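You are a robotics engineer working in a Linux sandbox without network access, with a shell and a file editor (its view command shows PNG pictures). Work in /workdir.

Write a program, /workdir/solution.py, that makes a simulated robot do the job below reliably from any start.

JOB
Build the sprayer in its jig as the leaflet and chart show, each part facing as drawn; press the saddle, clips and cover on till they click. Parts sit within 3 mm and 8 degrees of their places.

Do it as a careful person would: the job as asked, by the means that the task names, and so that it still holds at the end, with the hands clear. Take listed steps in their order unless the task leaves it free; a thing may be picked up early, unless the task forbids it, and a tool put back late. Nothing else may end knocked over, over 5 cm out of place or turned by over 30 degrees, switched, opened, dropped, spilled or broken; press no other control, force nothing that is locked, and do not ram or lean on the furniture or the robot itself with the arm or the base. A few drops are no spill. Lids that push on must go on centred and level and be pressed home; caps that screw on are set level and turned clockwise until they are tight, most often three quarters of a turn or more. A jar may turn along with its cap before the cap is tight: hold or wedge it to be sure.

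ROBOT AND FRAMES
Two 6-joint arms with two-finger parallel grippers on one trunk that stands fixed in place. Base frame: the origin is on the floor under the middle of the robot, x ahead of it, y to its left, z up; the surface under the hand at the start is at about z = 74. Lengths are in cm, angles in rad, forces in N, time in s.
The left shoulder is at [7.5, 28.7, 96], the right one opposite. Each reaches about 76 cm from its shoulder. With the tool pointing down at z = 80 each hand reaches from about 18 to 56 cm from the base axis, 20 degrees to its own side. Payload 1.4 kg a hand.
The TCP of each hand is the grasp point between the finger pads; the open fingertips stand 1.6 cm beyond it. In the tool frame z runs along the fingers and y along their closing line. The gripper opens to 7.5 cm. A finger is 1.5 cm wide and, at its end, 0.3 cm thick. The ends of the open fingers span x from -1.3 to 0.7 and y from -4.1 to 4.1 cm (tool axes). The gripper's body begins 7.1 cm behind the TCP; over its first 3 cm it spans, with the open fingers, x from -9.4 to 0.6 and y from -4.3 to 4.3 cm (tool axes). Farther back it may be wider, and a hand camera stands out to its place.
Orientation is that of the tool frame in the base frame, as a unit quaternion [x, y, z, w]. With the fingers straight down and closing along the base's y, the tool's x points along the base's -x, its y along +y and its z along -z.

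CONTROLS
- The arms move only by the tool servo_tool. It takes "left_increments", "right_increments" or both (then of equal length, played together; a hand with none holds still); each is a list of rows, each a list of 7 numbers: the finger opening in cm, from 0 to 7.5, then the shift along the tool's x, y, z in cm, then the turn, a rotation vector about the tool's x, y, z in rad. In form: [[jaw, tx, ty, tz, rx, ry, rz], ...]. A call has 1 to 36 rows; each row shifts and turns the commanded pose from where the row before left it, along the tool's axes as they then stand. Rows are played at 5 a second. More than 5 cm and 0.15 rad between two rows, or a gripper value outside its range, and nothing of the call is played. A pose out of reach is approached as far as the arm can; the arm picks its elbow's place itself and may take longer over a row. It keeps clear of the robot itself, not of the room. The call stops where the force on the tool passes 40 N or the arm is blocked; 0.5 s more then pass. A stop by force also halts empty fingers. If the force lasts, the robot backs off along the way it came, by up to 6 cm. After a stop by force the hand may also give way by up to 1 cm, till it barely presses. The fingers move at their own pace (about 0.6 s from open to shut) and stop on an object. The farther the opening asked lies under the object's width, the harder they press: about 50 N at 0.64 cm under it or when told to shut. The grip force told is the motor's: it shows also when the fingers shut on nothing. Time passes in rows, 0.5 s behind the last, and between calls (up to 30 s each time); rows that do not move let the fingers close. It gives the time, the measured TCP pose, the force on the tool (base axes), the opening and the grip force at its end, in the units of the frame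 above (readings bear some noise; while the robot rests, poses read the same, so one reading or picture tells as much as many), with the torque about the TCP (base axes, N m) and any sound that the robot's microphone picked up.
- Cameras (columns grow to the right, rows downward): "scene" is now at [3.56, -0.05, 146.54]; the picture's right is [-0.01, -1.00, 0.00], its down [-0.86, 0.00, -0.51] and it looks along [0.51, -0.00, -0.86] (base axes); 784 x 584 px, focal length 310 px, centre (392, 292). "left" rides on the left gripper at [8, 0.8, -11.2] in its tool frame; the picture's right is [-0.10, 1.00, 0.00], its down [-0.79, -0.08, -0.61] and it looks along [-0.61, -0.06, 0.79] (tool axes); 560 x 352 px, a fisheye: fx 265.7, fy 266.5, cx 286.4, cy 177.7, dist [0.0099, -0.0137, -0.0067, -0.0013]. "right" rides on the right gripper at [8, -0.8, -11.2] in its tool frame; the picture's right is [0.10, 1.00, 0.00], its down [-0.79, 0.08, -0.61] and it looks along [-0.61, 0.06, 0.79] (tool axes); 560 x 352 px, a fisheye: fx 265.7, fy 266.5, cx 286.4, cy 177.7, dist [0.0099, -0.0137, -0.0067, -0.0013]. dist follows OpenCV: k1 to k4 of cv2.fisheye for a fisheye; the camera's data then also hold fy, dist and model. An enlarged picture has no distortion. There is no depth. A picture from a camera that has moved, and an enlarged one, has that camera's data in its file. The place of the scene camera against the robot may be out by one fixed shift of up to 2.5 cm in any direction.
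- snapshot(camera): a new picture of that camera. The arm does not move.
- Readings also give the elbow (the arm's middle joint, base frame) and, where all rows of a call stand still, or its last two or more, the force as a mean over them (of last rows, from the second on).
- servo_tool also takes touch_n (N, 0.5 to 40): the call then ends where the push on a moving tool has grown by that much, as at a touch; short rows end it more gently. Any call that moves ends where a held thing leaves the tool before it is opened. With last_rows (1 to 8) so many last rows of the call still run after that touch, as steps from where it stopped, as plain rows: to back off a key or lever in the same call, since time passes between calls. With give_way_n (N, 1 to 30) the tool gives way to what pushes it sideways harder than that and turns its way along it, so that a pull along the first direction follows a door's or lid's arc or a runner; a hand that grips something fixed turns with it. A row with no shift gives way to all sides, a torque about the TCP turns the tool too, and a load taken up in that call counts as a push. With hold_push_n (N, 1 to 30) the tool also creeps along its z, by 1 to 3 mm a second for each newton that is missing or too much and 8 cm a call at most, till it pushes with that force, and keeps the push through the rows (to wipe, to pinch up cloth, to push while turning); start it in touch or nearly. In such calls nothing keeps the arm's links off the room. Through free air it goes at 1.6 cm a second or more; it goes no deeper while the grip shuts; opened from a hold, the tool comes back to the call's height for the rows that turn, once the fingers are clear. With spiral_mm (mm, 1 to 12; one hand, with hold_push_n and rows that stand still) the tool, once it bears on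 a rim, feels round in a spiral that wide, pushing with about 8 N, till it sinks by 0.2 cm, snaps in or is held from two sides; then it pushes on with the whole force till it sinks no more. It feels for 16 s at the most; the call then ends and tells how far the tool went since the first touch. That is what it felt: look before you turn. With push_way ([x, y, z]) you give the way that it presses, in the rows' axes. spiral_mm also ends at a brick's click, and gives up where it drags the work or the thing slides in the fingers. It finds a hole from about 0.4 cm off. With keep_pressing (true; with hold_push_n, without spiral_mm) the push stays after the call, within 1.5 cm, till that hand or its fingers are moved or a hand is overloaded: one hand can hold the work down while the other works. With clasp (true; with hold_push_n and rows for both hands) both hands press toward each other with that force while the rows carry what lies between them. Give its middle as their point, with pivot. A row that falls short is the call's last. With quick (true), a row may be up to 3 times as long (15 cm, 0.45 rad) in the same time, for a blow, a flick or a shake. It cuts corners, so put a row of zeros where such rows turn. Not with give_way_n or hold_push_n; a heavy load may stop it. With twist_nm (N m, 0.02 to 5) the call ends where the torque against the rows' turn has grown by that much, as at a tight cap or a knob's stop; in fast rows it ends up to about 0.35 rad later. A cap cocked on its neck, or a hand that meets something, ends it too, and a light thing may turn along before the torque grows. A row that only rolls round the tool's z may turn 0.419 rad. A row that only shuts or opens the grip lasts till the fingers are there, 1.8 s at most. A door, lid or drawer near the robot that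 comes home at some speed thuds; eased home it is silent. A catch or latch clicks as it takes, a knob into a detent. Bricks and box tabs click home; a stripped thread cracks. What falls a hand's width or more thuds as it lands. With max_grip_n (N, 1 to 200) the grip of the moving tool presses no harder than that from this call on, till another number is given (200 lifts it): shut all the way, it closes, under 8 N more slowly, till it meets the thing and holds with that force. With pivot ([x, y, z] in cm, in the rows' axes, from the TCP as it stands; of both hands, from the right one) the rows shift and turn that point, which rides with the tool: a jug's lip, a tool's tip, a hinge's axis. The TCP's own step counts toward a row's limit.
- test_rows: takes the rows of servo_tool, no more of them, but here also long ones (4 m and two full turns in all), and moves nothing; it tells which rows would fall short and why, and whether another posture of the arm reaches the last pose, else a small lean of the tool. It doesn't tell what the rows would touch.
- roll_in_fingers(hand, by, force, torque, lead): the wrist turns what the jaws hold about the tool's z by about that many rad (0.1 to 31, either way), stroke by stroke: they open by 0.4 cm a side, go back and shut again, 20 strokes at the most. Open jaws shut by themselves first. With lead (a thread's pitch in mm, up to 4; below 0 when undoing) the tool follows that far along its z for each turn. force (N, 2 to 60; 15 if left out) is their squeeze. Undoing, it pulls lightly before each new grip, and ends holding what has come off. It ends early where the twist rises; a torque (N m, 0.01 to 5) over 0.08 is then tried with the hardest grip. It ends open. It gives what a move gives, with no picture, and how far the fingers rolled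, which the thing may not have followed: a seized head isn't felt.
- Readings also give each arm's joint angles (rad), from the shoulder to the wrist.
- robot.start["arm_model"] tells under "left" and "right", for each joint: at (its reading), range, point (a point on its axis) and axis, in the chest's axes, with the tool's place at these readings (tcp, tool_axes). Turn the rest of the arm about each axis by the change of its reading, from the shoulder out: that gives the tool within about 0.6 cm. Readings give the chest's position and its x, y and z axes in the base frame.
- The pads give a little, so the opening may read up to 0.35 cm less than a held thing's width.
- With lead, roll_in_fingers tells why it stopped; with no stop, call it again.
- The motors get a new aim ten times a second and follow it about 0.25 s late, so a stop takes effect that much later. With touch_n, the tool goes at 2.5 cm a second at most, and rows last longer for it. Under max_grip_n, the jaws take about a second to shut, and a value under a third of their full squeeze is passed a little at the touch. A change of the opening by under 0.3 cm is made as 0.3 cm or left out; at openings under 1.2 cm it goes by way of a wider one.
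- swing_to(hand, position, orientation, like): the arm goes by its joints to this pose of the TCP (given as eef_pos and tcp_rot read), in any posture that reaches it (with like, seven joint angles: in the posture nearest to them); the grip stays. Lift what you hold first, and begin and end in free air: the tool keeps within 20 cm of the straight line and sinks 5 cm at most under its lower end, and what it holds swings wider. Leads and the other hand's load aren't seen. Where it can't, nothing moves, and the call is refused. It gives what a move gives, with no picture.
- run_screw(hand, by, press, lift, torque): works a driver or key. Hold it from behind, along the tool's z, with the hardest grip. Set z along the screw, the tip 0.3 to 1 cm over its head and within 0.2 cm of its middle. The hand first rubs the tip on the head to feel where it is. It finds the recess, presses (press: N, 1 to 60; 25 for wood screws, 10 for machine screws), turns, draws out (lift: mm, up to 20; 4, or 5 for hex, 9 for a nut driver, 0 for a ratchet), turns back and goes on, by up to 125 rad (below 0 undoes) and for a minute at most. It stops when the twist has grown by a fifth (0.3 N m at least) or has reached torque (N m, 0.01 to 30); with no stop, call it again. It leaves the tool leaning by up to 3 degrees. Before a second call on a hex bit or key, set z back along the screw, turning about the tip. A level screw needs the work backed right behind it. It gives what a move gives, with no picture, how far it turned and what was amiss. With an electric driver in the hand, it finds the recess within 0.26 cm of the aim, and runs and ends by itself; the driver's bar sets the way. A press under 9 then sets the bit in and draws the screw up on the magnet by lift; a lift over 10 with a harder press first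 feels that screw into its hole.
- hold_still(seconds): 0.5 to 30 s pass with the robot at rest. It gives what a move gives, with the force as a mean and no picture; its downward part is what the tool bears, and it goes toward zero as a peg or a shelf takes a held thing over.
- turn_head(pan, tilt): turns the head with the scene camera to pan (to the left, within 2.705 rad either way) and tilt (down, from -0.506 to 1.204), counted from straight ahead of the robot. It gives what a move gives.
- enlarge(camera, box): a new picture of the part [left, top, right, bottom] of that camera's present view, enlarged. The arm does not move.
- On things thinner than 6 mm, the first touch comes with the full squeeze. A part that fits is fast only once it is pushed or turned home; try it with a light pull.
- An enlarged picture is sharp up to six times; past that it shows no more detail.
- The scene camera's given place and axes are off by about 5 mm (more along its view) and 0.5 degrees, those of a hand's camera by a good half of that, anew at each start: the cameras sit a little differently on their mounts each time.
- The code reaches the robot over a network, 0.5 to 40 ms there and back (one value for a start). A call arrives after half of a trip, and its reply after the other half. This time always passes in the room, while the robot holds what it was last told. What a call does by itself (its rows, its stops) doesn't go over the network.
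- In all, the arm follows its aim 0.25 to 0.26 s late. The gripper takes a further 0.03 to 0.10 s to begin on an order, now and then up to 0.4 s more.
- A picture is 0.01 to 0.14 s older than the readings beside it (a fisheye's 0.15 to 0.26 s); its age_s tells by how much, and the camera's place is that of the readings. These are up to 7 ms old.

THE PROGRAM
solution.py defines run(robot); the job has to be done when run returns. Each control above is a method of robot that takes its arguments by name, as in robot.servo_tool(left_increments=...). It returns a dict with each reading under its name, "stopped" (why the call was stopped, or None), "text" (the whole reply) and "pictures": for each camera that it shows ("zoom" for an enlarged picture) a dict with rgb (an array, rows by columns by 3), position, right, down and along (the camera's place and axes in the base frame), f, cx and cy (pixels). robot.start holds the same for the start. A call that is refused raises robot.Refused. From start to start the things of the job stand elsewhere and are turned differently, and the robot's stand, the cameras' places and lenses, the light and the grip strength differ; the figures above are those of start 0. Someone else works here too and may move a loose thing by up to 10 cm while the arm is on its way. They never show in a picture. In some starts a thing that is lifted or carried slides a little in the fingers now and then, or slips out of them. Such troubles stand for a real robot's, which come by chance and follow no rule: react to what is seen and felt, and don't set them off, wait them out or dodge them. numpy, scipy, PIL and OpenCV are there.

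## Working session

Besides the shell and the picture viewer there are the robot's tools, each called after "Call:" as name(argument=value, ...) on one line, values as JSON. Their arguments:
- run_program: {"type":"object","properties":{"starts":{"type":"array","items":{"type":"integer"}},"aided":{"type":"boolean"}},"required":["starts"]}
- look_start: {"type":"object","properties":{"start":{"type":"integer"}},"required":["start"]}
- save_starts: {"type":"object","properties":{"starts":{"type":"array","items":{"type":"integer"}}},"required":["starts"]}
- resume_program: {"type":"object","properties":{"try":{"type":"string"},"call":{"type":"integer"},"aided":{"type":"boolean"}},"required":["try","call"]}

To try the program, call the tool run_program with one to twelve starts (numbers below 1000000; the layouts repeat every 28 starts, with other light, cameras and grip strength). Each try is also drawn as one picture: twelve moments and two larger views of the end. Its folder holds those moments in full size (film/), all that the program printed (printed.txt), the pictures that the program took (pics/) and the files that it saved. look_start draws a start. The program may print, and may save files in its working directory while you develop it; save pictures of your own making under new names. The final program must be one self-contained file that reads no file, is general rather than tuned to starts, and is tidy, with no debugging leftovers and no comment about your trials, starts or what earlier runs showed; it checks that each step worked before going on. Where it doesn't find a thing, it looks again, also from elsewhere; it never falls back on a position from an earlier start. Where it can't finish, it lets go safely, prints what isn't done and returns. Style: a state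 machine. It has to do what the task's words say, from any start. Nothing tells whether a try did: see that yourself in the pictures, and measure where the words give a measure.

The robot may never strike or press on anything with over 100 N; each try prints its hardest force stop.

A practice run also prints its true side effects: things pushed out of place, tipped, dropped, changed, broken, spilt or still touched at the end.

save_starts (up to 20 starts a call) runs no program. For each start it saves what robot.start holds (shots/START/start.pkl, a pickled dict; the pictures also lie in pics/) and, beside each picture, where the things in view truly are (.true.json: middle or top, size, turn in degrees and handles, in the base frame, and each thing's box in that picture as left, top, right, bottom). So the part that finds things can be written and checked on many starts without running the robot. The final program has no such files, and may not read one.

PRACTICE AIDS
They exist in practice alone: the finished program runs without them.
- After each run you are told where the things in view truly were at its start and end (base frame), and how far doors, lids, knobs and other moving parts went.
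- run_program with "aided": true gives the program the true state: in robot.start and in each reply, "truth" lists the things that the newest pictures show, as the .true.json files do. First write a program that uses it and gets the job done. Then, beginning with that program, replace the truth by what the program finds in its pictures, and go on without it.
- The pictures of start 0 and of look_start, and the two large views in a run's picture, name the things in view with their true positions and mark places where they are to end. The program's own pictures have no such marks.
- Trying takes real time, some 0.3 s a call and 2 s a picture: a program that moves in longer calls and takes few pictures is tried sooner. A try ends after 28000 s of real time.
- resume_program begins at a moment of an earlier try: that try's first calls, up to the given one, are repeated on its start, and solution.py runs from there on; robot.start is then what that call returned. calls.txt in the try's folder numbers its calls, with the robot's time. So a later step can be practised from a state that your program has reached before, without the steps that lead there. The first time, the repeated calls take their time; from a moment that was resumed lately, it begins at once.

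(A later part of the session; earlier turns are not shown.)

```bash
cd /workdir; cat src/h_plan.py
```

```text
# ---------------------------------------------------------------- ways to hold a part

Grips = namedtuple('Grips', 'T width cost')
TIP, WIDE_OPEN = FINGER[0, 0], 7.5
FINGER_CORNERS = np.array([(x, share * outer, z, share) for z, back, front, _, outer in FINGER[:4]
                           for x in (back, front) for share in (0, 1)])


def patch_points(patches):
    grids = [np.meshgrid(*(np.linspace(lo, hi, 1 + round((hi - lo) / 0.14)) for lo, hi in patch)) for patch in patches]
    return np.vstack([np.stack(grid, -1).reshape(-1, 2) for grid in grids])


@functools.cache
def skin_points(solid):
    """Points along all edges of a solid."""
    step = 0.5 if solid.radius > 8 else 0.25
    counts = 2 + (np.linalg.norm(solid.edges[:, 1] - solid.edges[:, 0], axis=1) / step).astype(int)
    points = np.vstack([np.linspace(a, b, n) for (a, b), n in zip(solid.edges, counts)])
    return points[np.unique(np.rint(1.5 * points / step), axis=0, return_index=True)[1]]


def under_finger(x, z, grow):
    """Whether points lie within a finger's outline, grown by so much."""
    return (z < TIP + grow) & (x < finger_at(z, 2) + grow) & (x > finger_at(z, 1) - 1.3 * grow)


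def finger_places(kind, face, own, weight, width):
    """Good places (x, z, cost) of the TCP on a face; all points are given along the tool's axes."""
    step = 0.8 if kind.large else 0.35
    sideways = np.arange(math.floor(face[:, 0].min() / step), face[:, 0].max() / step + 1.5) * step
    depths = np.arange(face[:, 2].min() + 0.26, min(face[:, 2].max() + 0.8, face[:, 2].min() + 5.5), 0.2) - TIP
    x0, z0 = (a.reshape(-1, 1) for a in np.meshgrid(sideways, depths))
    x, z = face[:, 0] - x0, face[:, 2] - z0
    touch, sure = under_finger(x, z, 0) & (z > -1), under_finger(x, z, -0.22) & (z > -1)
    count = np.maximum(touch.sum(1), 1)
    middle = touch @ face[:, ::2] / count[:, None]
    size = np.sqrt(np.maximum(touch @ (face[:, ::2] ** 2).sum(1) / count - (middle ** 2).sum(1), 1e-4))
    lever = np.linalg.norm(middle - weight[::2], axis=1)
    cost = (0.35 / size + 1.2 * (1 - sure.sum(1) / count) ** 2 + 0.25 * np.abs(middle[:, 1] - z0[:, 0] - 1.0)
            + (0.12 * (lever + abs(weight[1])) if kind.large else 0.5 * lever))
    cost += 0.6 * (width < 0.3) * np.maximum(0, 2.2 - x.max(1))
    rows = np.flatnonzero((sure.sum(1) > 1) & (size > 0.17))
    aside = np.abs(own[:, 1]) - width / 2
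    near = (aside > 0.03) & (aside < 3.2)
    x, z = own[near, 0] - x0[rows], own[near, 2] - z0[rows]
    beside = aside[near] < finger_at(z, 4) + 0.55
    cost[rows] += 1.0 * (under_finger(x, z, 0.5) & beside).any(1)
    rows = rows[~(under_finger(x, z, 0.28) & beside).any(1)]
    rows = rows[np.argsort(cost[rows])]
    rows = rows[cost[rows] < cost[rows].min(initial=9) + 1.6]
    return [(x0[k, 0], z0[k, 0], cost[k]) for depth in depths for k in rows[z0[rows, 0] == depth][:4]]


@functools.cache
def grips_of(kind):
    """Tool poses in the part's frame that hold it, their widths, and a cost that is low for firm ones."""
    found = []
    for pad, flip, pitch in itertools.product(kind.pads, (1, -1), np.arange(48) * np.pi / 24):
        u, v = np.delete(np.eye(3), pad.axis, 0)
        y, z = flip * np.eye(3)[pad.axis], math.cos(pitch) * u + math.sin(pitch) * v
        if kind.large and z[2] > -0.6:
            continue
        rot, width = np.c_[np.cross(y, z), y, z], pad.span[1] - pad.span[0]
        centre = np.eye(3)[pad.axis] * sum(pad.span) / 2
        points = patch_points(pad.patches) @ [u, v] + centre, skin_points(kind.body), kind.weight_at
        by_edges = kind.thin and width > 1
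        for x, depth, cost in finger_places(kind, *((p - centre) @ rot for p in points), width):
            found.append((pose(rot, centre + rot @ (x, 0, depth)), width, cost + 2.5 * by_edges))
    return Grips(*map(np.array, zip(*found)))


def finger_cloud(width, spare, points=FINGER_POINTS):
    """Points over the room that both fingers need to open from a width by so much a side."""
    y = width / 2 + points[:, 1] + spare * points[:, 3]
    return np.vstack([np.c_[points[:, 0], way * y, points[:, 2]] for way in (-1, 1)])


def crowding(relief, points, levels):
    """For each set of points: infinite where the first margin isn't kept, else a cost for the others."""
    cost = np.where(relief.sunk(points, levels[0][0]) > -levels[0][1], np.inf, 0)
    rows = np.flatnonzero(cost == 0)
    for margin, weight in levels[1:]:
        cost[rows] += weight * np.clip(relief.sunk(points[rows], margin) / margin + 1, 0, 1)
    return cost


def in_chunks(rows):
    return np.array_split(rows, 1 + len(rows) // 1000)


def posture_cost(side, tools, relief):
    """How awkward tool poses are for an arm: its reach, its joints' ends, its camera's view, room for its body."""
    q, slack = inverse(side, tools)
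    margin = np.minimum(q - JOINT_LO, JOINT_HI - (0, 0, 0, 0.12, 0, 0) - q).min(-1)
    camera_height = tools[:, 2, :3] @ camera_mount(side)[:3, 3]
    cost = (np.where((slack > 0.7) & (margin > 0.09), 0, np.inf) + 0.45 * np.maximum(0, 3.2 - slack) ** 2
            + 12 * np.maximum(0, 0.35 - margin) ** 2 + 1.5 * (1 + tools[:, 2, 2]) + 3 * tools[:, 2, 1] ** 2
            + 0.2 * np.maximum(0, 6.5 - camera_height) + 0.06 * np.maximum(0, -side * tools[:, 1, 3] - 8))
    for rows in in_chunks(np.flatnonzero(np.isfinite(cost))):
        cost[rows] += crowding(relief, apply(tools[rows], BODY_POINTS[side]), [(0.5, 0.4), (1.5, 1.2)])
    return cost


def finger_cost(tools, widths, spare, relief, points=FINGER_POINTS):
    """How crowded the fingers are in these tool poses."""
    cost = np.zeros(len(tools))
    for width in np.unique(widths):
        rows = np.flatnonzero(widths == width)
        cost[rows] = crowding(relief, apply(tools[rows], finger_cloud(width, spare, FINGER_CORNERS[:8])), [(0, 0.05)])
        for chunk in in_chunks(rows[cost[rows] == 0]):
            cloud = apply(tools[chunk], finger_cloud(width, spare, points))
            cost[chunk] = crowding(relief, cloud, [(0, 0.05), (0.2, 2.0), (0.5, 0.6)])
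    return cost


# ---------------------------------------------------------------- planning a part's way to its seat

Move = namedtuple('Move', 'side grip width target stop cost rough', defaults=[False])
ARMS = (1, -1)
PICK_SPARE, RELEASE_SPARE, PRESS_GAP = 0.4, 0.22, 0.45
REGRIP_COST, GOOD_ENOUGH = 3.0, 7.0
LEAN, SWEEP = 10 * DEG, 7.0


def least(values, groups, count):
    """The least of the values in each numbered group, along the last axis."""
    out = np.full(values.shape[:-1] + (count,), np.inf)
    for row, source in zip(out.reshape(-1, count), values.reshape(len(out.reshape(-1, count)), -1)):
        np.minimum.at(row, groups, source)
    return out


class Place:
    """Poses of a part that would all do, each at an extra cost, and the wanted grips that come from above."""

    def __init__(self, kind, poses, extras=0.0, wanted=True):
        grips, ups = grips_of(kind), poses[:, 2, :3].T
        fit = (grips.T[:, :3, 2] @ ups < -0.55) & (np.abs(grips.T[:, :3, 1] @ ups) < 0.72)
        self.grip, self.variant = np.nonzero(fit & np.reshape(wanted, (-1, 1)))
        self.poses, self.count = poses, len(grips.T)
        self.tools, self.widths = poses[self.variant] @ grips.T[self.grip], grips.width[self.grip]
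        self.entries = np.tile(np.broadcast_to(extras, len(poses))[self.variant], (2, 1))

    def rate(self, relief, spare):
        """The cost of holding the part here, by arm and grip."""
        self.entries += [posture_cost(side, self.tools, relief) for side in ARMS]
        rows = np.flatnonzero(np.isfinite(self.entries).any(0))
        self.entries[:, rows] += finger_cost(self.tools[rows], self.widths[rows], spare, relief)
        return least(self.entries, self.grip, self.count)

    def pose_for(self, arm, grip):
        rows = np.flatnonzero(self.grip == grip)
        return self.poses[self.variant[rows[self.entries[arm, rows].argmin()]]]


class Stand(Place):
    """A way to lie on a level surface, to be tried quickly at many stations; like grips are tried as one."""

    def __init__(self, kind, poses, extras, spare):
        super().__init__(kind, poses, extras)
        self.extras = extras
        room = finger_cost(shifted(self.tools, TABLE_Z * EZ), self.widths, spare, Relief(), FINGER_CORNERS)
        rows = np.flatnonzero(np.isfinite(room))
        self.grip, self.own = self.grip[rows], self.entries[0, rows] + room[rows]
        looks = np.rint(np.c_[self.tools[rows, :3, 1] * 9, self.tools[rows, :3, 2] * 12, self.tools[rows, :2, 3] / 3])
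        _, first, self.group = np.unique(looks, axis=0, return_index=True, return_inverse=True)
        self.tools, self.group = self.tools[rows[first]], self.group.ravel()
        self.variant = self.widths = self.entries = None

    def postures(self, arm, groups, stations, relief):
        tools = (stations[:, None] @ self.tools[groups]).reshape(-1, 4, 4)
        return posture_cost(ARMS[arm], tools, relief).reshape(len(stations), len(groups))

    def by_station(self, grip_costs, stations, relief):
        """The least cost at each station, given what each arm and grip costs elsewhere."""
        best = np.full(len(stations), np.inf)
        for arm, costs in enumerate(least(self.own + grip_costs[:, self.grip], self.group, len(self.tools))):
            groups = np.flatnonzero(np.isfinite(costs))
            groups = groups[np.argsort(costs[groups])[:200]]
            best = np.minimum(best, (self.postures(arm, groups, stations, relief) + costs[groups]).min(1, initial=np.inf))
        return best

    def by_grip(self, station_costs, stations, relief):
        """The least cost of each arm and grip, given what each station costs afterwards."""
        rows = np.argsort(station_costs)[:80]
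        groups = np.arange(len(self.tools))
        costs = np.array([(self.postures(arm, groups, stations[rows], relief) + station_costs[rows, None]).min(0, initial=np.inf)
                          for arm in (0, 1)])
        return least(self.own + costs[:, self.group], self.grip, self.count)


@functools.lru_cache(2)
def stands_of(kind):
    """For each steady way to lie: how the part may be put down so, and how taken up."""
    stands = []
    for lie in kind.lies:
        rest = kind.lying(lie)
        corners, weight = apply(rest, kind.solid.corners), apply(rest, kind.weight_at)
        foot = cv2.convexHull(corners[corners[:, 2] < 0.03, :2].astype(np.float32))
        footing = cv2.pointPolygonTest(foot, tuple(weight[:2].tolist()), True) / weight[2]
        rolls = kind.round_axis is not None and abs(lie[2, kind.round_axis]) < 0.5
        if footing > 0.25 or rolls or kind.large:
            leans = [np.eye(3)] + [spin(axis, way * 0.2) for axis in (0, 1) for way in (-1, 1)
                                   if footing > 0.5 and kind.round_axis is None and not kind.large]
            put = np.concatenate([kind.lying(lean @ lie) @ kind.twins for lean in leans])
            extras = np.repeat([0.0] + [1.2] * (len(leans) - 1), len(kind.twins)) + 1.0 * (footing < 0.4 and not rolls)
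            stands.append((Stand(kind, put, extras, PICK_SPARE), Stand(kind, rest @ kind.twins, 0.0, PICK_SPARE)))
    return [(put, take) for put, take in stands if len(put.tools) and len(take.tools)]


def stations_for(kind, bench, relief, parking):
    """Frames on free level spots, turned every way; for parking, away from the jig."""
    step = 4.0 if kind.large else 1.0
    spots = np.stack(np.meshgrid(np.arange(24, 62, step), np.arange(-50, 50, step), TABLE_Z), -1).reshape(-1, 3)
    turns = pose(rz(np.arange(24) * np.pi / 12))
    if kind.large:
        stations = (pose(at=spots)[:, None] @ turns).reshape(-1, 4, 4)
        feet = apply(stations, skin_points(kind.solid)[::12])
        free = (relief.under(feet, 1.5).max(1) < TABLE_Z + 0.1) & (bench.on_table(feet).min(1) > 1)
        return stations[free][::1 + free.sum() // 400]
    radius = round(kind.reach + 1.2, 1)
    spots[:, 2] = relief.under(spots, radius)
    free = (spots[:, 2] - relief.under(spots, -radius) < 0.1) & (spots[:, 2] < TABLE_Z + 1.1)
    free &= bench.on_table(spots) > radius + 1.5
    if parking:
        free &= (np.abs(apply(inv(bench.jig), spots)[:, :2]) > (11.3 + radius, 13.1 + radius)).any(1)
    spots = spots[free]
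    merit = (sum(2.0 * (relief.under(spots, radius + more) < spots[:, 2] + 1.1) for more in (1.5, 3.0))
             - 0.12 * np.abs(spots[:, 0] - 38) - 0.04 * np.abs(spots[:, 1]))
    chosen = []
    for spot in spots[np.argsort(-merit)]:
        if len(chosen) < 10 and all(norm(spot - other) > 8 for other in chosen):
            chosen.append(spot)
    return (pose(at=np.reshape(chosen, (-1, 1, 3))) @ turns).reshape(-1, 4, 4)


def seat_place(part, bench):
    """Where the hand may let go of a part: in its seat, or a little above it."""
    kind, seat = part.kind, bench.seat(part)
    rises = [0.0] if kind.large else [0.0, 0.15, 0.3, 0.45, 0.6][:5 if kind is JET else 4 if kind.snaps else 3]
    poses = np.concatenate([shifted(seat, rise * EZ) @ kind.twins for rise in rises])
    return Place(kind, poses, np.repeat(5 * np.array(rises), len(kind.twins)))


def leaning_poses(kind, jig):
    """Poses in which a board leans with one end on a block of the jig, facing either way."""
    poses, height = [], kind.body.hi[2]
    for (_, face, way, span), facing in itertools.product(BLOCKS[:2], (0, np.pi)):
        gap = 0.1 + (min(BLOCK_HEIGHT, 2 * height) - height) * LEAN
        rot = rx(way * LEAN) @ rz(facing + np.pi / 2 * (kind is CHARGER))
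        poses.append(jig @ pose(rot, (span[0] + 0.8 - kind.body.hi.max(), face + way * (BLOCK_THICKNESS + gap), height)))
    return poses


def plan_move(part, bench, start, before=(), aside=False):
    """The next move of a part toward its seat, by way of free spots if need be; None if there is none.

    start is what it costs to take the part, by arm and grip. With aside, the part is not seated by this move.
    With before, these parts are to be built in first, and the part only gets out of their way.
    """
    kind, grips = part.kind, grips_of(part.kind)
    now = bench.relief([part])
    later = bench.relief([part, *before], before) if before else now
    if not np.isfinite(start).any():
        return None

    def cheapest(place, costs, stop):
        arm, grip = np.unravel_index((start + costs).argmin(), start.shape)
        total = start[arm, grip] + costs[arm, grip]
        if np.isfinite(total):
            return [Move(ARMS[arm], grips.T[grip], grips.width[grip], place.pose_for(arm, grip), stop, total)]
        return []

    seat = seat_place(part, bench)
    onward = direct = seat.rate(later, RELEASE_SPARE) + 3.0 * (kind.thin & (grips.width > 1))
    moves = [] if before or aside else cheapest(seat, onward, 'seat')
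    if moves and moves[0].cost < GOOD_ENOUGH:
        return moves[0]
    for T in leaning_poses(kind, bench.jig) if kind.thin and not before else ():
        block = Place(kind, T[None])
        holding = block.rate(now, PICK_SPARE)
        costs = holding + (holding + grips.cost + direct).min() + REGRIP_COST
        moves += cheapest(block, costs, 'block')
        onward = np.minimum(onward, costs)
    both = bench.relief([part], before) if before else now
    stations = stations_for(kind, bench, both, bool(before))
    for _ in range(3 if len(stations) and not (kind.thin and aside) else 0):
        onward = onward + grips.cost + REGRIP_COST
        ahead = [(put, take, take.by_station(onward, stations, later)) for put, take in stands_of(kind)]
        ahead = [entry for entry in ahead if np.isfinite(entry[2]).any()]
        trials = []
        for put, take, rest in ahead:
            rows = np.flatnonzero(np.isfinite(rest))
            totals = put.by_station(start, stations[rows], now) + rest[rows]
            trials += [(total, stations[k], put, take) for total, k in zip(totals, rows) if np.isfinite(total)]
        tried = []
        for total, station, put, take in sorted(trials, key=lambda trial: trial[0]):
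            if len(tried) > 11 or total > min([move.cost for move in moves], default=np.inf) - 0.3:
                break
            if sum(norm(station[:3, 3] - other[:3, 3]) < 1 for other in tried) < 3:
                tried.append(station)
                leaving = Place(kind, station @ take.poses, wanted=np.isfinite(onward).any(0))
                arriving = Place(kind, station @ put.poses, put.extras, np.isfinite(start).any(0))
                rest = (leaving.rate(later, PICK_SPARE) + onward).min()
                moves += cheapest(arriving, arriving.rate(now, PICK_SPARE) + rest, 'table')
        if moves or not ahead:
            break
        onward = np.min([put.by_grip(rest, stations, later) for put, _, rest in ahead], 0)
    return min(moves, key=lambda move: move.cost, default=None)


def unlike(A, B):
    """How far poses are from others, with a radian counted as 2 cm."""
    change = inv(A) @ B
    angle = np.arccos(np.clip((np.trace(change[..., :3, :3], axis1=-2, axis2=-1) - 1) / 2, -1, 1))
    return np.linalg.norm(change[..., :3, 3], axis=-1) + 2 * angle


def grip_gaps(kind, grip):
    """How unlike this grip each known one is, for each twin of the part."""
    return unlike(grips_of(kind).T, (kind.twins @ grip)[:, None])


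def pick_costs(part, relief):
    """The ways to take a loose part where it lies, and their cost by arm and grip."""
    source = Place(part.kind, part.T @ part.kind.twins)
    return source, source.rate(relief, PICK_SPARE) + grips_of(part.kind).cost


def must_move_early(part, bench, before):
    """Whether a part lies where the shell is to go, or will be hard to get at once those before it are built in."""
    room = Relief([(SHELL.solid, bench.seat(bench.shell))])
    if (room.under(apply(part.T, part.solid.corners), 2.5) > TABLE_Z + 0.1).any():
        return True
    if room.under(part.T[:3, 3], 16) < TABLE_Z + 0.1:
        return False
    later = pick_costs(part, bench.relief([part, *before], before))[1].min()
    return later > 5 and later >= pick_costs(part, bench.relief([part]))[1].min() + 1.5


def fetching_grips(part):
    """Tool poses whose pads lie over the middle of a part, however it is turned, their widths and their costs."""
    body = part.kind.body
    corners, middle = apply(part.T, body.corners), apply(part.T, body.middle)
    yaw, tilt, overlap, rise = (a.ravel() for a in np.meshgrid(
        np.arange(48) * np.pi / 24, np.arange(-21, 58, 3) * DEG, (0.3, 0.45, 0.6),
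        np.arange(0, min(0.5, np.ptp(corners[:, 2]) / 2 - 0.1), 0.15)))
    rots = rz(yaw) @ ry(-tilt) @ DOWN
    spans = (corners - middle) @ rots[:, :, 1].T
    widths = np.round(np.ptp(spans, axis=0) + 0.2, 1)
    on_pad = np.c_[np.sign(tilt) * (FINGER[0, 2] - overlap), -(spans.max(0) + spans.min(0)) / 2, TIP - overlap]
    tools = pose(rots, middle + rise[:, None] * EZ - (rots @ on_pad[..., None])[..., 0])
    along = np.abs(rots[:, :, 1] @ part.T[:3, :3]).clip(0, 1)
    if part.kind.round_axis is not None:
        along = np.c_[along[:, part.kind.round_axis], np.sqrt(1 - along[:, part.kind.round_axis] ** 2)]
    skew = np.arccos(along.max(1))
    costs = 2 * skew * widths + 4 * rise - 5 * overlap + 3
    return tools, widths, np.where((widths < WIDE_OPEN - 0.3) & (skew < 0.5), costs, np.inf)


def plan_fetch(part, bench, before):
    """A move that takes a part across its middle and sets it down on a free spot."""
    kind, relief = part.kind, bench.relief([part])
    tools, widths, own = fetching_grips(part)
    rows = np.flatnonzero(np.isfinite(own))
    own[rows] += finger_cost(tools[rows], widths[rows], PICK_SPARE, relief)
    tools, widths, own = (a[np.isfinite(own)] for a in (tools, widths, own))
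    foot = np.r_[part.middle()[:2], apply(part.T, kind.body.corners)[:, 2].min()]
    stations = stations_for(kind, bench, bench.relief([part], before), True)
    targets, moves = stations @ shifted(part.T, -foot), []
    for side in ARMS if len(stations) else ():
        costs = own + posture_cost(side, tools, relief)
        for other, grip in part.failures:
            costs += 2.0 * (other == side) * np.clip(1.5 - unlike(tools, part.T @ grip), 0, 1)
        for k in np.argsort(costs)[:min(12, np.isfinite(costs).sum())]:
            grip = inv(part.T) @ tools[k]
            there = (posture_cost(side, targets @ grip, relief) + np.linspace(0, 2, len(targets))
                     + finger_cost(targets @ grip, widths[[k] * len(targets)], PICK_SPARE, relief))
            moves.append(Move(side, grip, widths[k], targets[there.argmin()], 'table', costs[k] + there.min(), True))
    return min((move for move in moves if np.isfinite(move.cost)), key=lambda move: move.cost, default=None)


def plan_pick(part, bench, before):
    """The pose in which a loose part is taken and its next move; grips like those that failed are avoided."""
    kind, grips = part.kind, grips_of(part.kind)
    source, start = pick_costs(part, bench.relief([part]))
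    for side, grip in part.failures:
        start[ARMS.index(side)] += 2.0 * np.clip(1.5 - grip_gaps(kind, grip).min(0), 0, 1)
    move = plan_move(part, bench, start, before)
    if move is None:
        return part.T, None if kind.large else plan_fetch(part, bench, before)
    return source.pose_for(ARMS.index(move.side), np.abs(grips.T - move.grip).sum((1, 2)).argmin()), move


def plan_put_down(part, bench, side, grip):
    """A move that lays aside a part that is already held, and the twin of the part that it is meant for."""
    gaps = grip_gaps(part.kind, grip)
    start = np.full((2, gaps.shape[1]), np.inf)
    start[ARMS.index(side)] = np.where(gaps.min(0) < gaps.min() + 0.6, 10 * gaps.min(0), np.inf)
    move = plan_move(part, bench, start, aside=True)
    return move and part.kind.nearest_twin(inv(grip), inv(move.grip)), move


# ---------------------------------------------------------------- postures for looking, pressing and sweeping

def tool_turns(side, point):
    """Many ways to turn a hand that works at a point, with its fingers more or less down."""
    heading = math.atan2(*(point - shoulder(side))[1::-1])
    tilt, roll, yaw = (a.ravel() * DEG for a in np.meshgrid(np.arange(-30, 66, 5), (-20, 0, 20), np.arange(-105, 106, 15)))
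    return rz(heading) @ ry(-tilt) @ rx(roll) @ rz(yaw) @ DOWN


def plan_view(point, relief, distance, sides, earlier=(), facing=np.zeros(3)):
    """An arm and a pose from which its camera looks freely down at a point.

    The line of sight is unlike the earlier ones, and shows a face that has the normal facing.
    """
    options = []
    for side in sides:
        rots, mount = tool_turns(side, point), camera_mount(side)
        rays = rots @ mount[:3, :3] @ unit((0, -0.2, 1))
        eyes = point - distance * rays
        tools = pose(rots, eyes - rots @ mount[:3, 3])
        line = point - rays[:, None] * np.arange(1.5, 9, 0.3)[:, None]
        cost = posture_cost(side, tools, relief) + 5 * rays[:, 2] + 4 * np.clip(relief.sunk(line, 0.3) + 0.5, 0, 1.5)
        cost += crowding(relief, apply(tools, finger_cloud(4, 0, FINGER_CORNERS)), [(1.2, 1.5)])
        cost += sum(7 * np.clip(1 - np.linalg.norm(rays - ray, axis=1) / 0.9, 0, 1) for ray in earlier)
        cost -= 6 * np.minimum(np.abs(rays @ facing), 0.6)
        options.append((cost.min() + 1.5 * (side != sides[0]), side, tools[cost.argmin()]))
    cost, side, tool = min(options, key=lambda option: option[0])
    return (side, tool) if np.isfinite(cost) else None


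def plan_press(point, relief, across, tried):
    """An arm and a pose in which its fingertips stand on a point and pressing twists its wrist least.

    Tips that bear on both sides of the point, in the direction across, are preferred, and so are poses unlike those tried.
    """
    options, tips = [], finger_cloud(PRESS_GAP, 0, FINGER_CORNERS[:4])
    yaw, tilt = (a.ravel() * DEG for a in np.meshgrid(np.arange(0, 360, 15), np.arange(-30, 46, 5)))
    for side in ARMS:
        rots = np.concatenate([tool_turns(side, point), rz(yaw) @ ry(-tilt) @ DOWN])
        corners = tips @ np.swapaxes(rots, 1, 2)
        bearing = np.exp(-(corners[..., 2:] - corners[..., 2:].min(1, keepdims=True)) / 0.08)
        bearing /= bearing.sum(1, keepdims=True)
        offsets = (corners * bearing).sum(1)
        stance = np.sqrt((((corners - offsets[:, None]) @ across) ** 2 * bearing[..., 0]).sum(1))
        offsets[:, 2] = corners[..., 2].min(1)
        tools = pose(rots, point - offsets)
        _, joints, axes = chain(side, inverse(side, tools)[0])
        levers = np.linalg.norm(np.cross(axes, point - joints)[:, 3:, 2], axis=1)
        cost = (posture_cost(side, tools, relief) + 0.25 * levers - 10 * np.minimum(stance, 0.35)
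                + finger_cost(shifted(tools, 0.3 * EZ), np.full(len(tools), PRESS_GAP), 0, relief))
        for hand, tool in tried:
            cost += 4 * (hand == side) * np.exp(-((tools - tool)[:, :3] ** 2).sum((1, 2)) / 1.5)
        options.append((cost.min(), side, tools[cost.argmin()]))
    cost, side, tool = min(options, key=lambda option: option[0])
    return (side, tool) if np.isfinite(cost) else None


def plan_sweep(part, bench):
    """An arm and the two poses between which its fingertips sweep a part that no grip reaches to a better place."""
    relief, around, middle = bench.relief(), bench.relief([part]), part.middle()
    corners, fingers = apply(part.T, part.solid.corners), finger_cloud(PRESS_GAP, 0)
    options = [(np.inf, None)]
    for side, way in itertools.product(ARMS, rz(np.arange(24) * np.pi / 12)[:, :, 0]):
        path = np.linspace(0, SWEEP, 13)[:, None] * way
        hindrance = np.maximum(around.sunk(corners + path[:, None], -0.4), 0)
        if hindrance.max() > hindrance[0] + 0.4 or bench.on_table(middle + path[-1]) < 2:
            continue
        rots = tool_turns(side, middle)
        afterwards = 0.5 * norm(middle + path[-1] - shoulder(side)) + 0.5 * around.sunk(corners + path[-1], 1.5)
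        for behind in np.arange(0, part.kind.reach + 0.6, 0.5):
            tools = pose(rots, middle - behind * way - TIP * rots[:, :, 2])
            tools = tools[inverse(side, shifted(tools, 2 * EZ))[1] > 0]
            lift = np.maximum(0, relief.sunk(apply(tools, fingers), 0.1))
            tools = shifted(tools, lift[:, None] * EZ)
            cost = afterwards + 2 * lift + posture_cost(side, tools, relief)
            cost += 5 * np.maximum(0, tools[:, 2, 3] + TIP * tools[:, 2, 2] - corners[:, 2].max() + 0.5)
            for k in np.argsort(cost)[:min(3, np.isfinite(cost).sum())]:
                swept = shifted(tools[k], path)
                if around.sunk(apply(swept, fingers), 0.1).max() < 0:
                    options.append((cost[k] + posture_cost(side, swept, around).mean(), (side, swept[0], swept[-1])))
    return min(options, key=lambda option: option[0])[1]
```

```bash
cd /workdir; sed -n 296,311p src/j_job.py; cat src/i_hand.py
```

```text
            part.T = shifted(part.T, miss[2] * EZ)
            arm.reach(shifted(part.T @ self.grip, 0.1 * EZ), 0.08, 0.15)
            miss = (arm.T - part.T @ self.grip)[:3, 3]
            note('reach again', miss, arm.force)  #dev
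        return self.grasp if norm(miss) < 0.45 else self.let_go

    def look_again(self):
        """Looks down at a part that wasn't recognised; if it isn't there, it is searched for."""
        part = self.part
        seen = self.view_from_above(part.middle(), 27 if part.kind.large else 19) and self.sighted(part.T)
        if seen is None:
            self.bench.dismiss(part)
            return self.search
        part.T = seen
        return self.plan



# ---------------------------------------------------------------- moving an arm and looking with its camera

# For each joint: its backlash, how far its friction lets it trail its command, and its stiffness in N cm.
PLAY = np.array([0.002, 0, 0, 0, 0.002, 0])
TRAIL = np.array([0.002, 0.0065, 0.005, 0.004, 0.004, 0.003])
STIFFNESS = np.array([8000, 8000, 8000, 1000, 1000, 1000])
LEANS = np.array([moved(pose(), np.r_[0, 0, 0, angle * DEG * unit(axis)], 0.8 * EZ)
                  for angle in range(8) for axis in itertools.product((0, -1, 1), repeat=3) if any(axis)])


class Stopped(Exception):
    """A move did not run to its end."""


class Arm:
    """One arm. Its poses are corrected by the calibration, and near the work by a bias that the camera measures."""

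    def __init__(self, robot, name):
        self.robot, self.name, self.side = robot, name, SIDES[name]
        self.offsets, self.mount, self.bias = np.zeros(6), camera_mount(self.side), pose()
        lens = robot.start['pictures'][name]
        self.lens = lens['f'], np.array([lens['cx'], lens['cy']]), np.array(lens['rgb'].shape[1::-1])
        self.links = None
        self.read(robot.start)
        self.command = self.motors
        self.jaw, self.parked, self.clicks = WIDE_OPEN, False, 0

    def read(self, reply):
        """Takes the joint angles, refined by the finer reading of the tool's place."""
        angles = np.delete(reply[self.name + '_joint angles'], 2)
        place = np.array(reply[self.name + '_eef_pos'])
        J = jacobian(self.side, angles, place)[:3]
        miss = place - forward(self.side, angles)[:3, 3]
        self.motors = angles + J.T @ np.linalg.solve(J @ J.T + 200 * np.eye(3), miss)
        self.links = self.motors if self.links is None else np.clip(self.links, self.motors - PLAY, self.motors + PLAY)
        self.gap, self.force = reply[self.name + '_finger_gap'], np.array(reply[self.name + '_contact_force'])

    @property
    def joints(self):
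        return self.links + sag(self.side, self.links) + self.offsets

    @property
    def T(self):
        return self.bias @ forward(self.side, self.joints)

    def send(self, rows, **options):
        for first in range(0, len(rows), 36):
            reply = self.robot.servo_tool(**{self.name + '_increments': rows[first:first + 36]}, **options)
            self.read(reply)
            self.clicks += len(re.findall('snap|click', str(reply.get('heard'))))
            note_reply(reply)  #dev
            if reply['stopped'] or 'out of reach' in reply['text']:
                self.command = self.motors
                raise Stopped(reply['stopped'])

    def resume(self):
        """After a stop, lets the arm and the fingers come to rest."""
        self.send([[self.jaw] + [0.0] * 6] * 4)
        self.command = self.motors

    def play(self, commands, pace, rest=1):
        """Commands the motors through these angles, easing in and out, at up to pace cm a row."""
        commands = np.vstack([self.command, np.clip(commands, JOINT_LO + 0.03, JOINT_HI - 0.03)])
        tools = forward(self.side, commands)
        cost = [max(norm(step[:3, 3]) / pace, norm(rotvec(step)) / min(0.12, 0.06 * pace), 1e-6)
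                for step in inv(tools[:-1]) @ tools[1:]]
        marks, count = np.r_[0, np.cumsum(cost)], math.ceil(sum(cost))
        speeds = np.r_[0.3, 0.7, np.ones(count - 2), 0.7, 0.3] if count > 1 else np.ones(1)
        times = np.r_[0, np.cumsum(speeds)] * marks[-1] / speeds.sum()
        tools = forward(self.side, np.stack([np.interp(times, marks, angles) for angles in commands.T], 1))
        rows = [[self.jaw, *step[:3, 3].tolist(), *rotvec(step).tolist()] for step in inv(tools[:-1]) @ tools[1:]]
        self.command, self.parked = commands[-1], False
        self.send(rows + [[self.jaw] + [0.0] * 6] * rest)

    def follow(self, waypoints, pace, learn=0.0):
        """Moves the joints through these angles; each first takes up its backlash and its friction.

        In free air, a share of what they miss is learnt as an error in where their command is believed to be.
        """
        lead = self.motors - self.links + np.clip(self.command - self.motors, -TRAIL, TRAIL)
        commands, last = [], self.links
        for links in waypoints - self.offsets - sag(self.side, waypoints - self.offsets):
            lead = np.where(np.abs(links - last) > 2e-4, np.sign(links - last) * (TRAIL + 0.8 * PLAY), lead)
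            commands += [last + lead] * (not commands) + [links + lead]
            last = links
        self.play(commands, pace)
        self.command = self.command - learn * np.clip(last - self.links, -0.008, 0.008)

    def attainable(self, goal):
        """The goal, leaned about the fingertips as little as it takes for the arm to reach it."""
        tools = goal @ LEANS
        return tools[reachable(self.side, inv(self.bias) @ tools).argmax()]

    def relax(self):
        """Takes back whatever push the command still has."""
        self.play([self.motors + np.clip(self.command - self.motors, -TRAIL, TRAIL)], 1.0, 0)

    def line(self, goal, pace=1.2, learn=0.0):
        """Moves the tool in a straight line."""
        start, goal = self.T, self.attainable(goal)
        tools = np.array([blend(start, goal, f) for f in np.linspace(0, 1, 2 + int(norm((goal - start)[:3, 3])))[1:]])
        self.follow(inverse(self.side, inv(self.bias) @ tools)[0], pace, learn)

    def wrist_turn(self, shift, yaw=0.0):
        """The turn of the last three joints that shifts the tool over the table and turns it about the vertical."""
        J = jacobian(self.side, self.joints, self.T[:3, 3])[[0, 1, 5], 3:] * [[1], [1], [8]]
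        return np.r_[0, 0, 0, np.linalg.solve(J.T @ J + 2 * np.eye(3), J.T @ [shift[0], shift[1], 8 * yaw])]

    def steer(self, goal, within, learn=0.0):
        """Turns the wrist till the tool is over the goal, unless it is already; tells whether it was."""
        error = twist_between(self.T, goal, self.T[:3, 3])
        there = norm(error[:2]) < within and abs(error[5]) < within / 6
        if not there:
            self.follow((self.joints + self.wrist_turn(error, error[5]))[None], 1.0, learn)
        return there

    def settle(self, goal, within=0.05, height=0.15):
        """Corrects the tool's place till it is at the goal; the last bit is left to the wrist."""
        goal = self.attainable(goal)
        for _ in range(5):
            error = twist_between(self.T, goal, goal[:3, 3])
            if abs(error[2]) > height or norm(error[:2]) > 0.35 or norm(error[3:5]) > 0.025:
                self.line(goal, learn=0.4)
            elif self.steer(goal, within, 0.6):
                return

    def reach(self, goal, within=0.05, height=0.15):
        self.line(goal)
        self.settle(goal, within, height)

    def travel(self, goal, relief, load=np.zeros((0, 3)), clearance=2.0):
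        """Swings to a pose by the joints, lifting the hand and its load over what stands in the way."""
        self.bias = pose()
        goal = self.attainable(goal)
        fingers = [finger_cloud(gap, 0, FINGER_CORNERS) for gap in (self.gap, self.jaw)]
        cloud = np.vstack([BODY_POINTS[self.side], *fingers, load])
        share = np.linspace(0, 1, 61)[:, None]
        direct = forward(self.side, self.joints + share * (inverse(self.side, goal)[0] - self.joints))
        inward = unit((shoulder(self.side) - direct[:, :3, 3]) * (1, 1, 0)) * np.sin(np.pi * share)
        routes = []
        for pull in (0, 5, 10, 15):
            tools = shifted(direct, pull * inward)
            lift = np.maximum(0, relief.sunk(apply(tools, cloud), 1.2) + clearance)
            routes.append((lift.max() + 0.2 * pull, tools, lift))
        _, tools, lift = min(routes, key=lambda route: route[0])
        height = np.pad(tools[:, 2, 3] + lift, 1, 'edge')
        height = np.max([height[:-2], height[1:-1], height[2:]], 0)
        tools[:, 2, 3] = np.minimum(np.maximum.accumulate(height), np.maximum.accumulate(height[::-1])[::-1])
        self.follow(inverse(self.side, np.concatenate([tools, [goal]]))[0], 3.0 if len(load) else 4.2, 0.3)
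        if norm((self.T - goal)[:3, 3]) > 1.0:
            note('TRAVEL MISS', (self.T - goal)[:3, 3])  #dev
            self.resume()

    def park(self, relief):
        """Moves the hand out of the other's way and out of the scene camera's view."""
        if not self.parked:
            self.travel(pose(DOWN, (24, 58 * self.side, 100)), relief, clearance=4.0)
            self.parked = True

    def set_jaw(self, opening, force=None):
        self.jaw = float(np.clip(opening, 0, WIDE_OPEN))
        self.send([[self.jaw] + [0.0] * 6] * 3, **({'max_grip_n': force} if force else {}))

    def push(self, force, point, pace=0.8):
        """Sets the command as far beyond the present one as it takes to press on a point with this force."""
        torques = jacobian(self.side, self.joints, point)[:3].T @ force
        self.play(self.command + np.linspace(0, 1, 5)[1:, None] * torques / STIFFNESS, pace, 2)

    def press(self, point, force):
        """Presses down on a point with this force; tells whether something clicked.

        The soft joints leave the tool so far behind its command that the robot may call the arm blocked.
        """
        touching, self.clicks = self.command, 0
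        try:
            self.push(-force * EZ, point, min(force / 4, 4.5))
            note('push', force, (self.T[:3, 3] - point), self.force, self.clicks)  #dev
        except Stopped:
            self.resume()
        self.play([touching], 1.5)
        return self.clicks > 0

    def correct(self, change, view):
        """Takes it that the hand, and the view that it has just taken, truly lie changed by so much."""
        self.bias, view.T = change @ self.bias, change @ view.T
        view.others[-1] = self.hand()

    def hand(self):
        return hand_solid(max(self.gap, 0)), self.T

    def camera(self):
        return self.T @ self.mount

    def look(self, point, radius, others):
        """An enlarged view of what lies within a radius of a point, with the things known to be in it."""
        to = apply(inv(self.camera()), point)
        f, centre, size = self.lens
        half = np.array([f * min(0.62, math.atan(radius / norm(to))), 10])
        centre = np.clip(centre + f * angle_between(to, EZ) * unit(to[:2]), half, size - half)
        box = np.rint(np.r_[centre - half, centre + half]).astype(int).tolist()
        view = View.of(self.robot.enlarge(camera=self.name, box=box)['pictures']['zoom'])
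        view.T, view.others = self.camera(), others + [self.hand()]
        return view


# ---------------------------------------------------------------- calibration

Glimpse = namedtuple('Glimpse', 'arm links whiten camera')


class Calibration:
    """Finds the joints' offsets, the cameras' mounts and the jig's place from views of the jig and the fingers."""
    POSTURES = [(15, 0, 0, 12), (5, 0, 55, 11), (20, 0, -60, 10), (35, 0, 10, 8), (0, 18, -35, 8), (25, -15, 85, 8),
                (30, 15, -90, 8), (-10, -15, 15, 8), (25, 0, 35, 9), (25, 0, -30, 9), (40, 0, 60, 9), (40, 0, -60, 9)]
    JIG_SCALE = 0.993
    DOUBT = np.r_[np.tile(np.repeat([0.035, 0.25, 0.006], [6, 3, 3]), 2), 2.0, 2.0, 0.015]

    def __init__(self, arms, bench):
        self.arms, self.bench, self.first_guess = arms, bench, bench.jig
        self.jig_views, self.finger_views = [], []
        self.unknowns = np.zeros(len(self.DOUBT))

    def viewpoints(self, arm):
        """Poses over the jig, turned many ways, from which the hand's camera looks at it."""
        for tilt, roll, yaw, height in self.POSTURES:
            middle = self.bench.jig[:3, 3]
            heading = math.atan2(*(middle - shoulder(arm.side))[1::-1])
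            rot = rz(heading) @ ry(-tilt * DEG) @ rx(arm.side * roll * DEG) @ rz(arm.side * yaw * DEG) @ DOWN
            camera = pose(rot, height * EZ) @ camera_mount(arm.side)
            aim = camera[:3, 3] - camera[:3, 2] * camera[2, 3] / camera[2, 2]
            T = pose(rot, middle - 0.7 * aim + height * EZ)
            q, slack = inverse(arm.side, T)
            if slack > 1.5 and np.minimum(q - JOINT_LO, JOINT_HI - q).min() > 0.12:
                yield T

    def observe(self, arm):
        """Measures the jig and the fingers from where the arm stands; tells whether the jig was found."""
        jig = self.bench.jig
        view = arm.look(jig[:3, 3], 15, [(TABLE, pose()), (JIG, jig)])
        hand, view.others = view.others[2], [view.others[0], view.others[2]]
        small, tcp = view.cut(np.zeros(2), view.size, 0.5), arm.T[:3, 3]
        fit = fit_pose(JIG, jig, [small], spread(2.5, 0.08), reach=1.5, pivot=tcp, search=3.5, most=400)
        for reach, picture in ((0.6, small), (0.2, view)):
            fit = fit_pose(JIG, fit.T, [picture], spread(2.5, 0.08), reach=reach, pivot=tcp)
        if fit.score < 0.45:
            return False
        links, camera = arm.joints - arm.offsets, inv(fit.T) @ view.T
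        camera[:3, 3] *= self.JIG_SCALE
        self.jig_views.append(Glimpse(arm, links, self.whitener(fit, 0.05, 0.002), camera))
        view.others = [(TABLE, pose()), (JIG, fit.T)]
        fit = fit_pose(*hand, [view], spread(0.4, 0.02), reach=0.25, pivot=tcp, search=0.6)
        if fit.score > 0.5 and fit.count > 20:
            self.finger_views.append(Glimpse(arm, links, self.whitener(fit, 0.1, 0.03), inv(fit.T) @ view.T))
        self.solve()
        return True

    @staticmethod
    def whitener(fit, shift, rot):
        return np.linalg.inv(np.linalg.cholesky(np.linalg.inv(fit.info) + np.linalg.inv(spread(shift, rot))))

    def adopt(self, unknowns):
        for arm, own in zip(self.arms.values(), unknowns[:24].reshape(2, 12)):
            arm.offsets, arm.mount = own[:6], camera_mount(arm.side) @ pose(turn(own[9:]), own[6:9])
        self.bench.jig = moved(self.first_guess, np.r_[unknowns[24:26], 0, 0, 0, unknowns[26]], self.first_guess[:3, 3])

    def misfits(self, unknowns):
        self.adopt(unknowns)
        rows = []
        for views in (self.jig_views, self.finger_views):
            for arm, links, whiten, camera in views:
                tool = forward(arm.side, links + arm.offsets)
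                seen = (self.bench.jig if views is self.jig_views else tool) @ camera
                rows.append(whiten @ twist_between(tool @ arm.mount, seen, tool[:3, 3]))
        return np.array(rows)

    def solve(self):
        weights = 1.0
        for _ in range(3):
            misfits = self.misfits(self.unknowns)
            slopes = np.stack([((self.misfits(self.unknowns + 0.01 * step) - misfits) * weights).ravel() / 0.01
                               for step in np.diag(self.DOUBT)], 1)
            change = np.linalg.solve(slopes.T @ slopes + np.eye(len(self.DOUBT)),
                                     -slopes.T @ (misfits * weights).ravel() - self.unknowns / self.DOUBT)
            self.unknowns = self.unknowns + change * self.DOUBT
            weights = 1 / np.sqrt(1 + (self.misfits(self.unknowns) ** 2).sum(1, keepdims=True) / 25)
```

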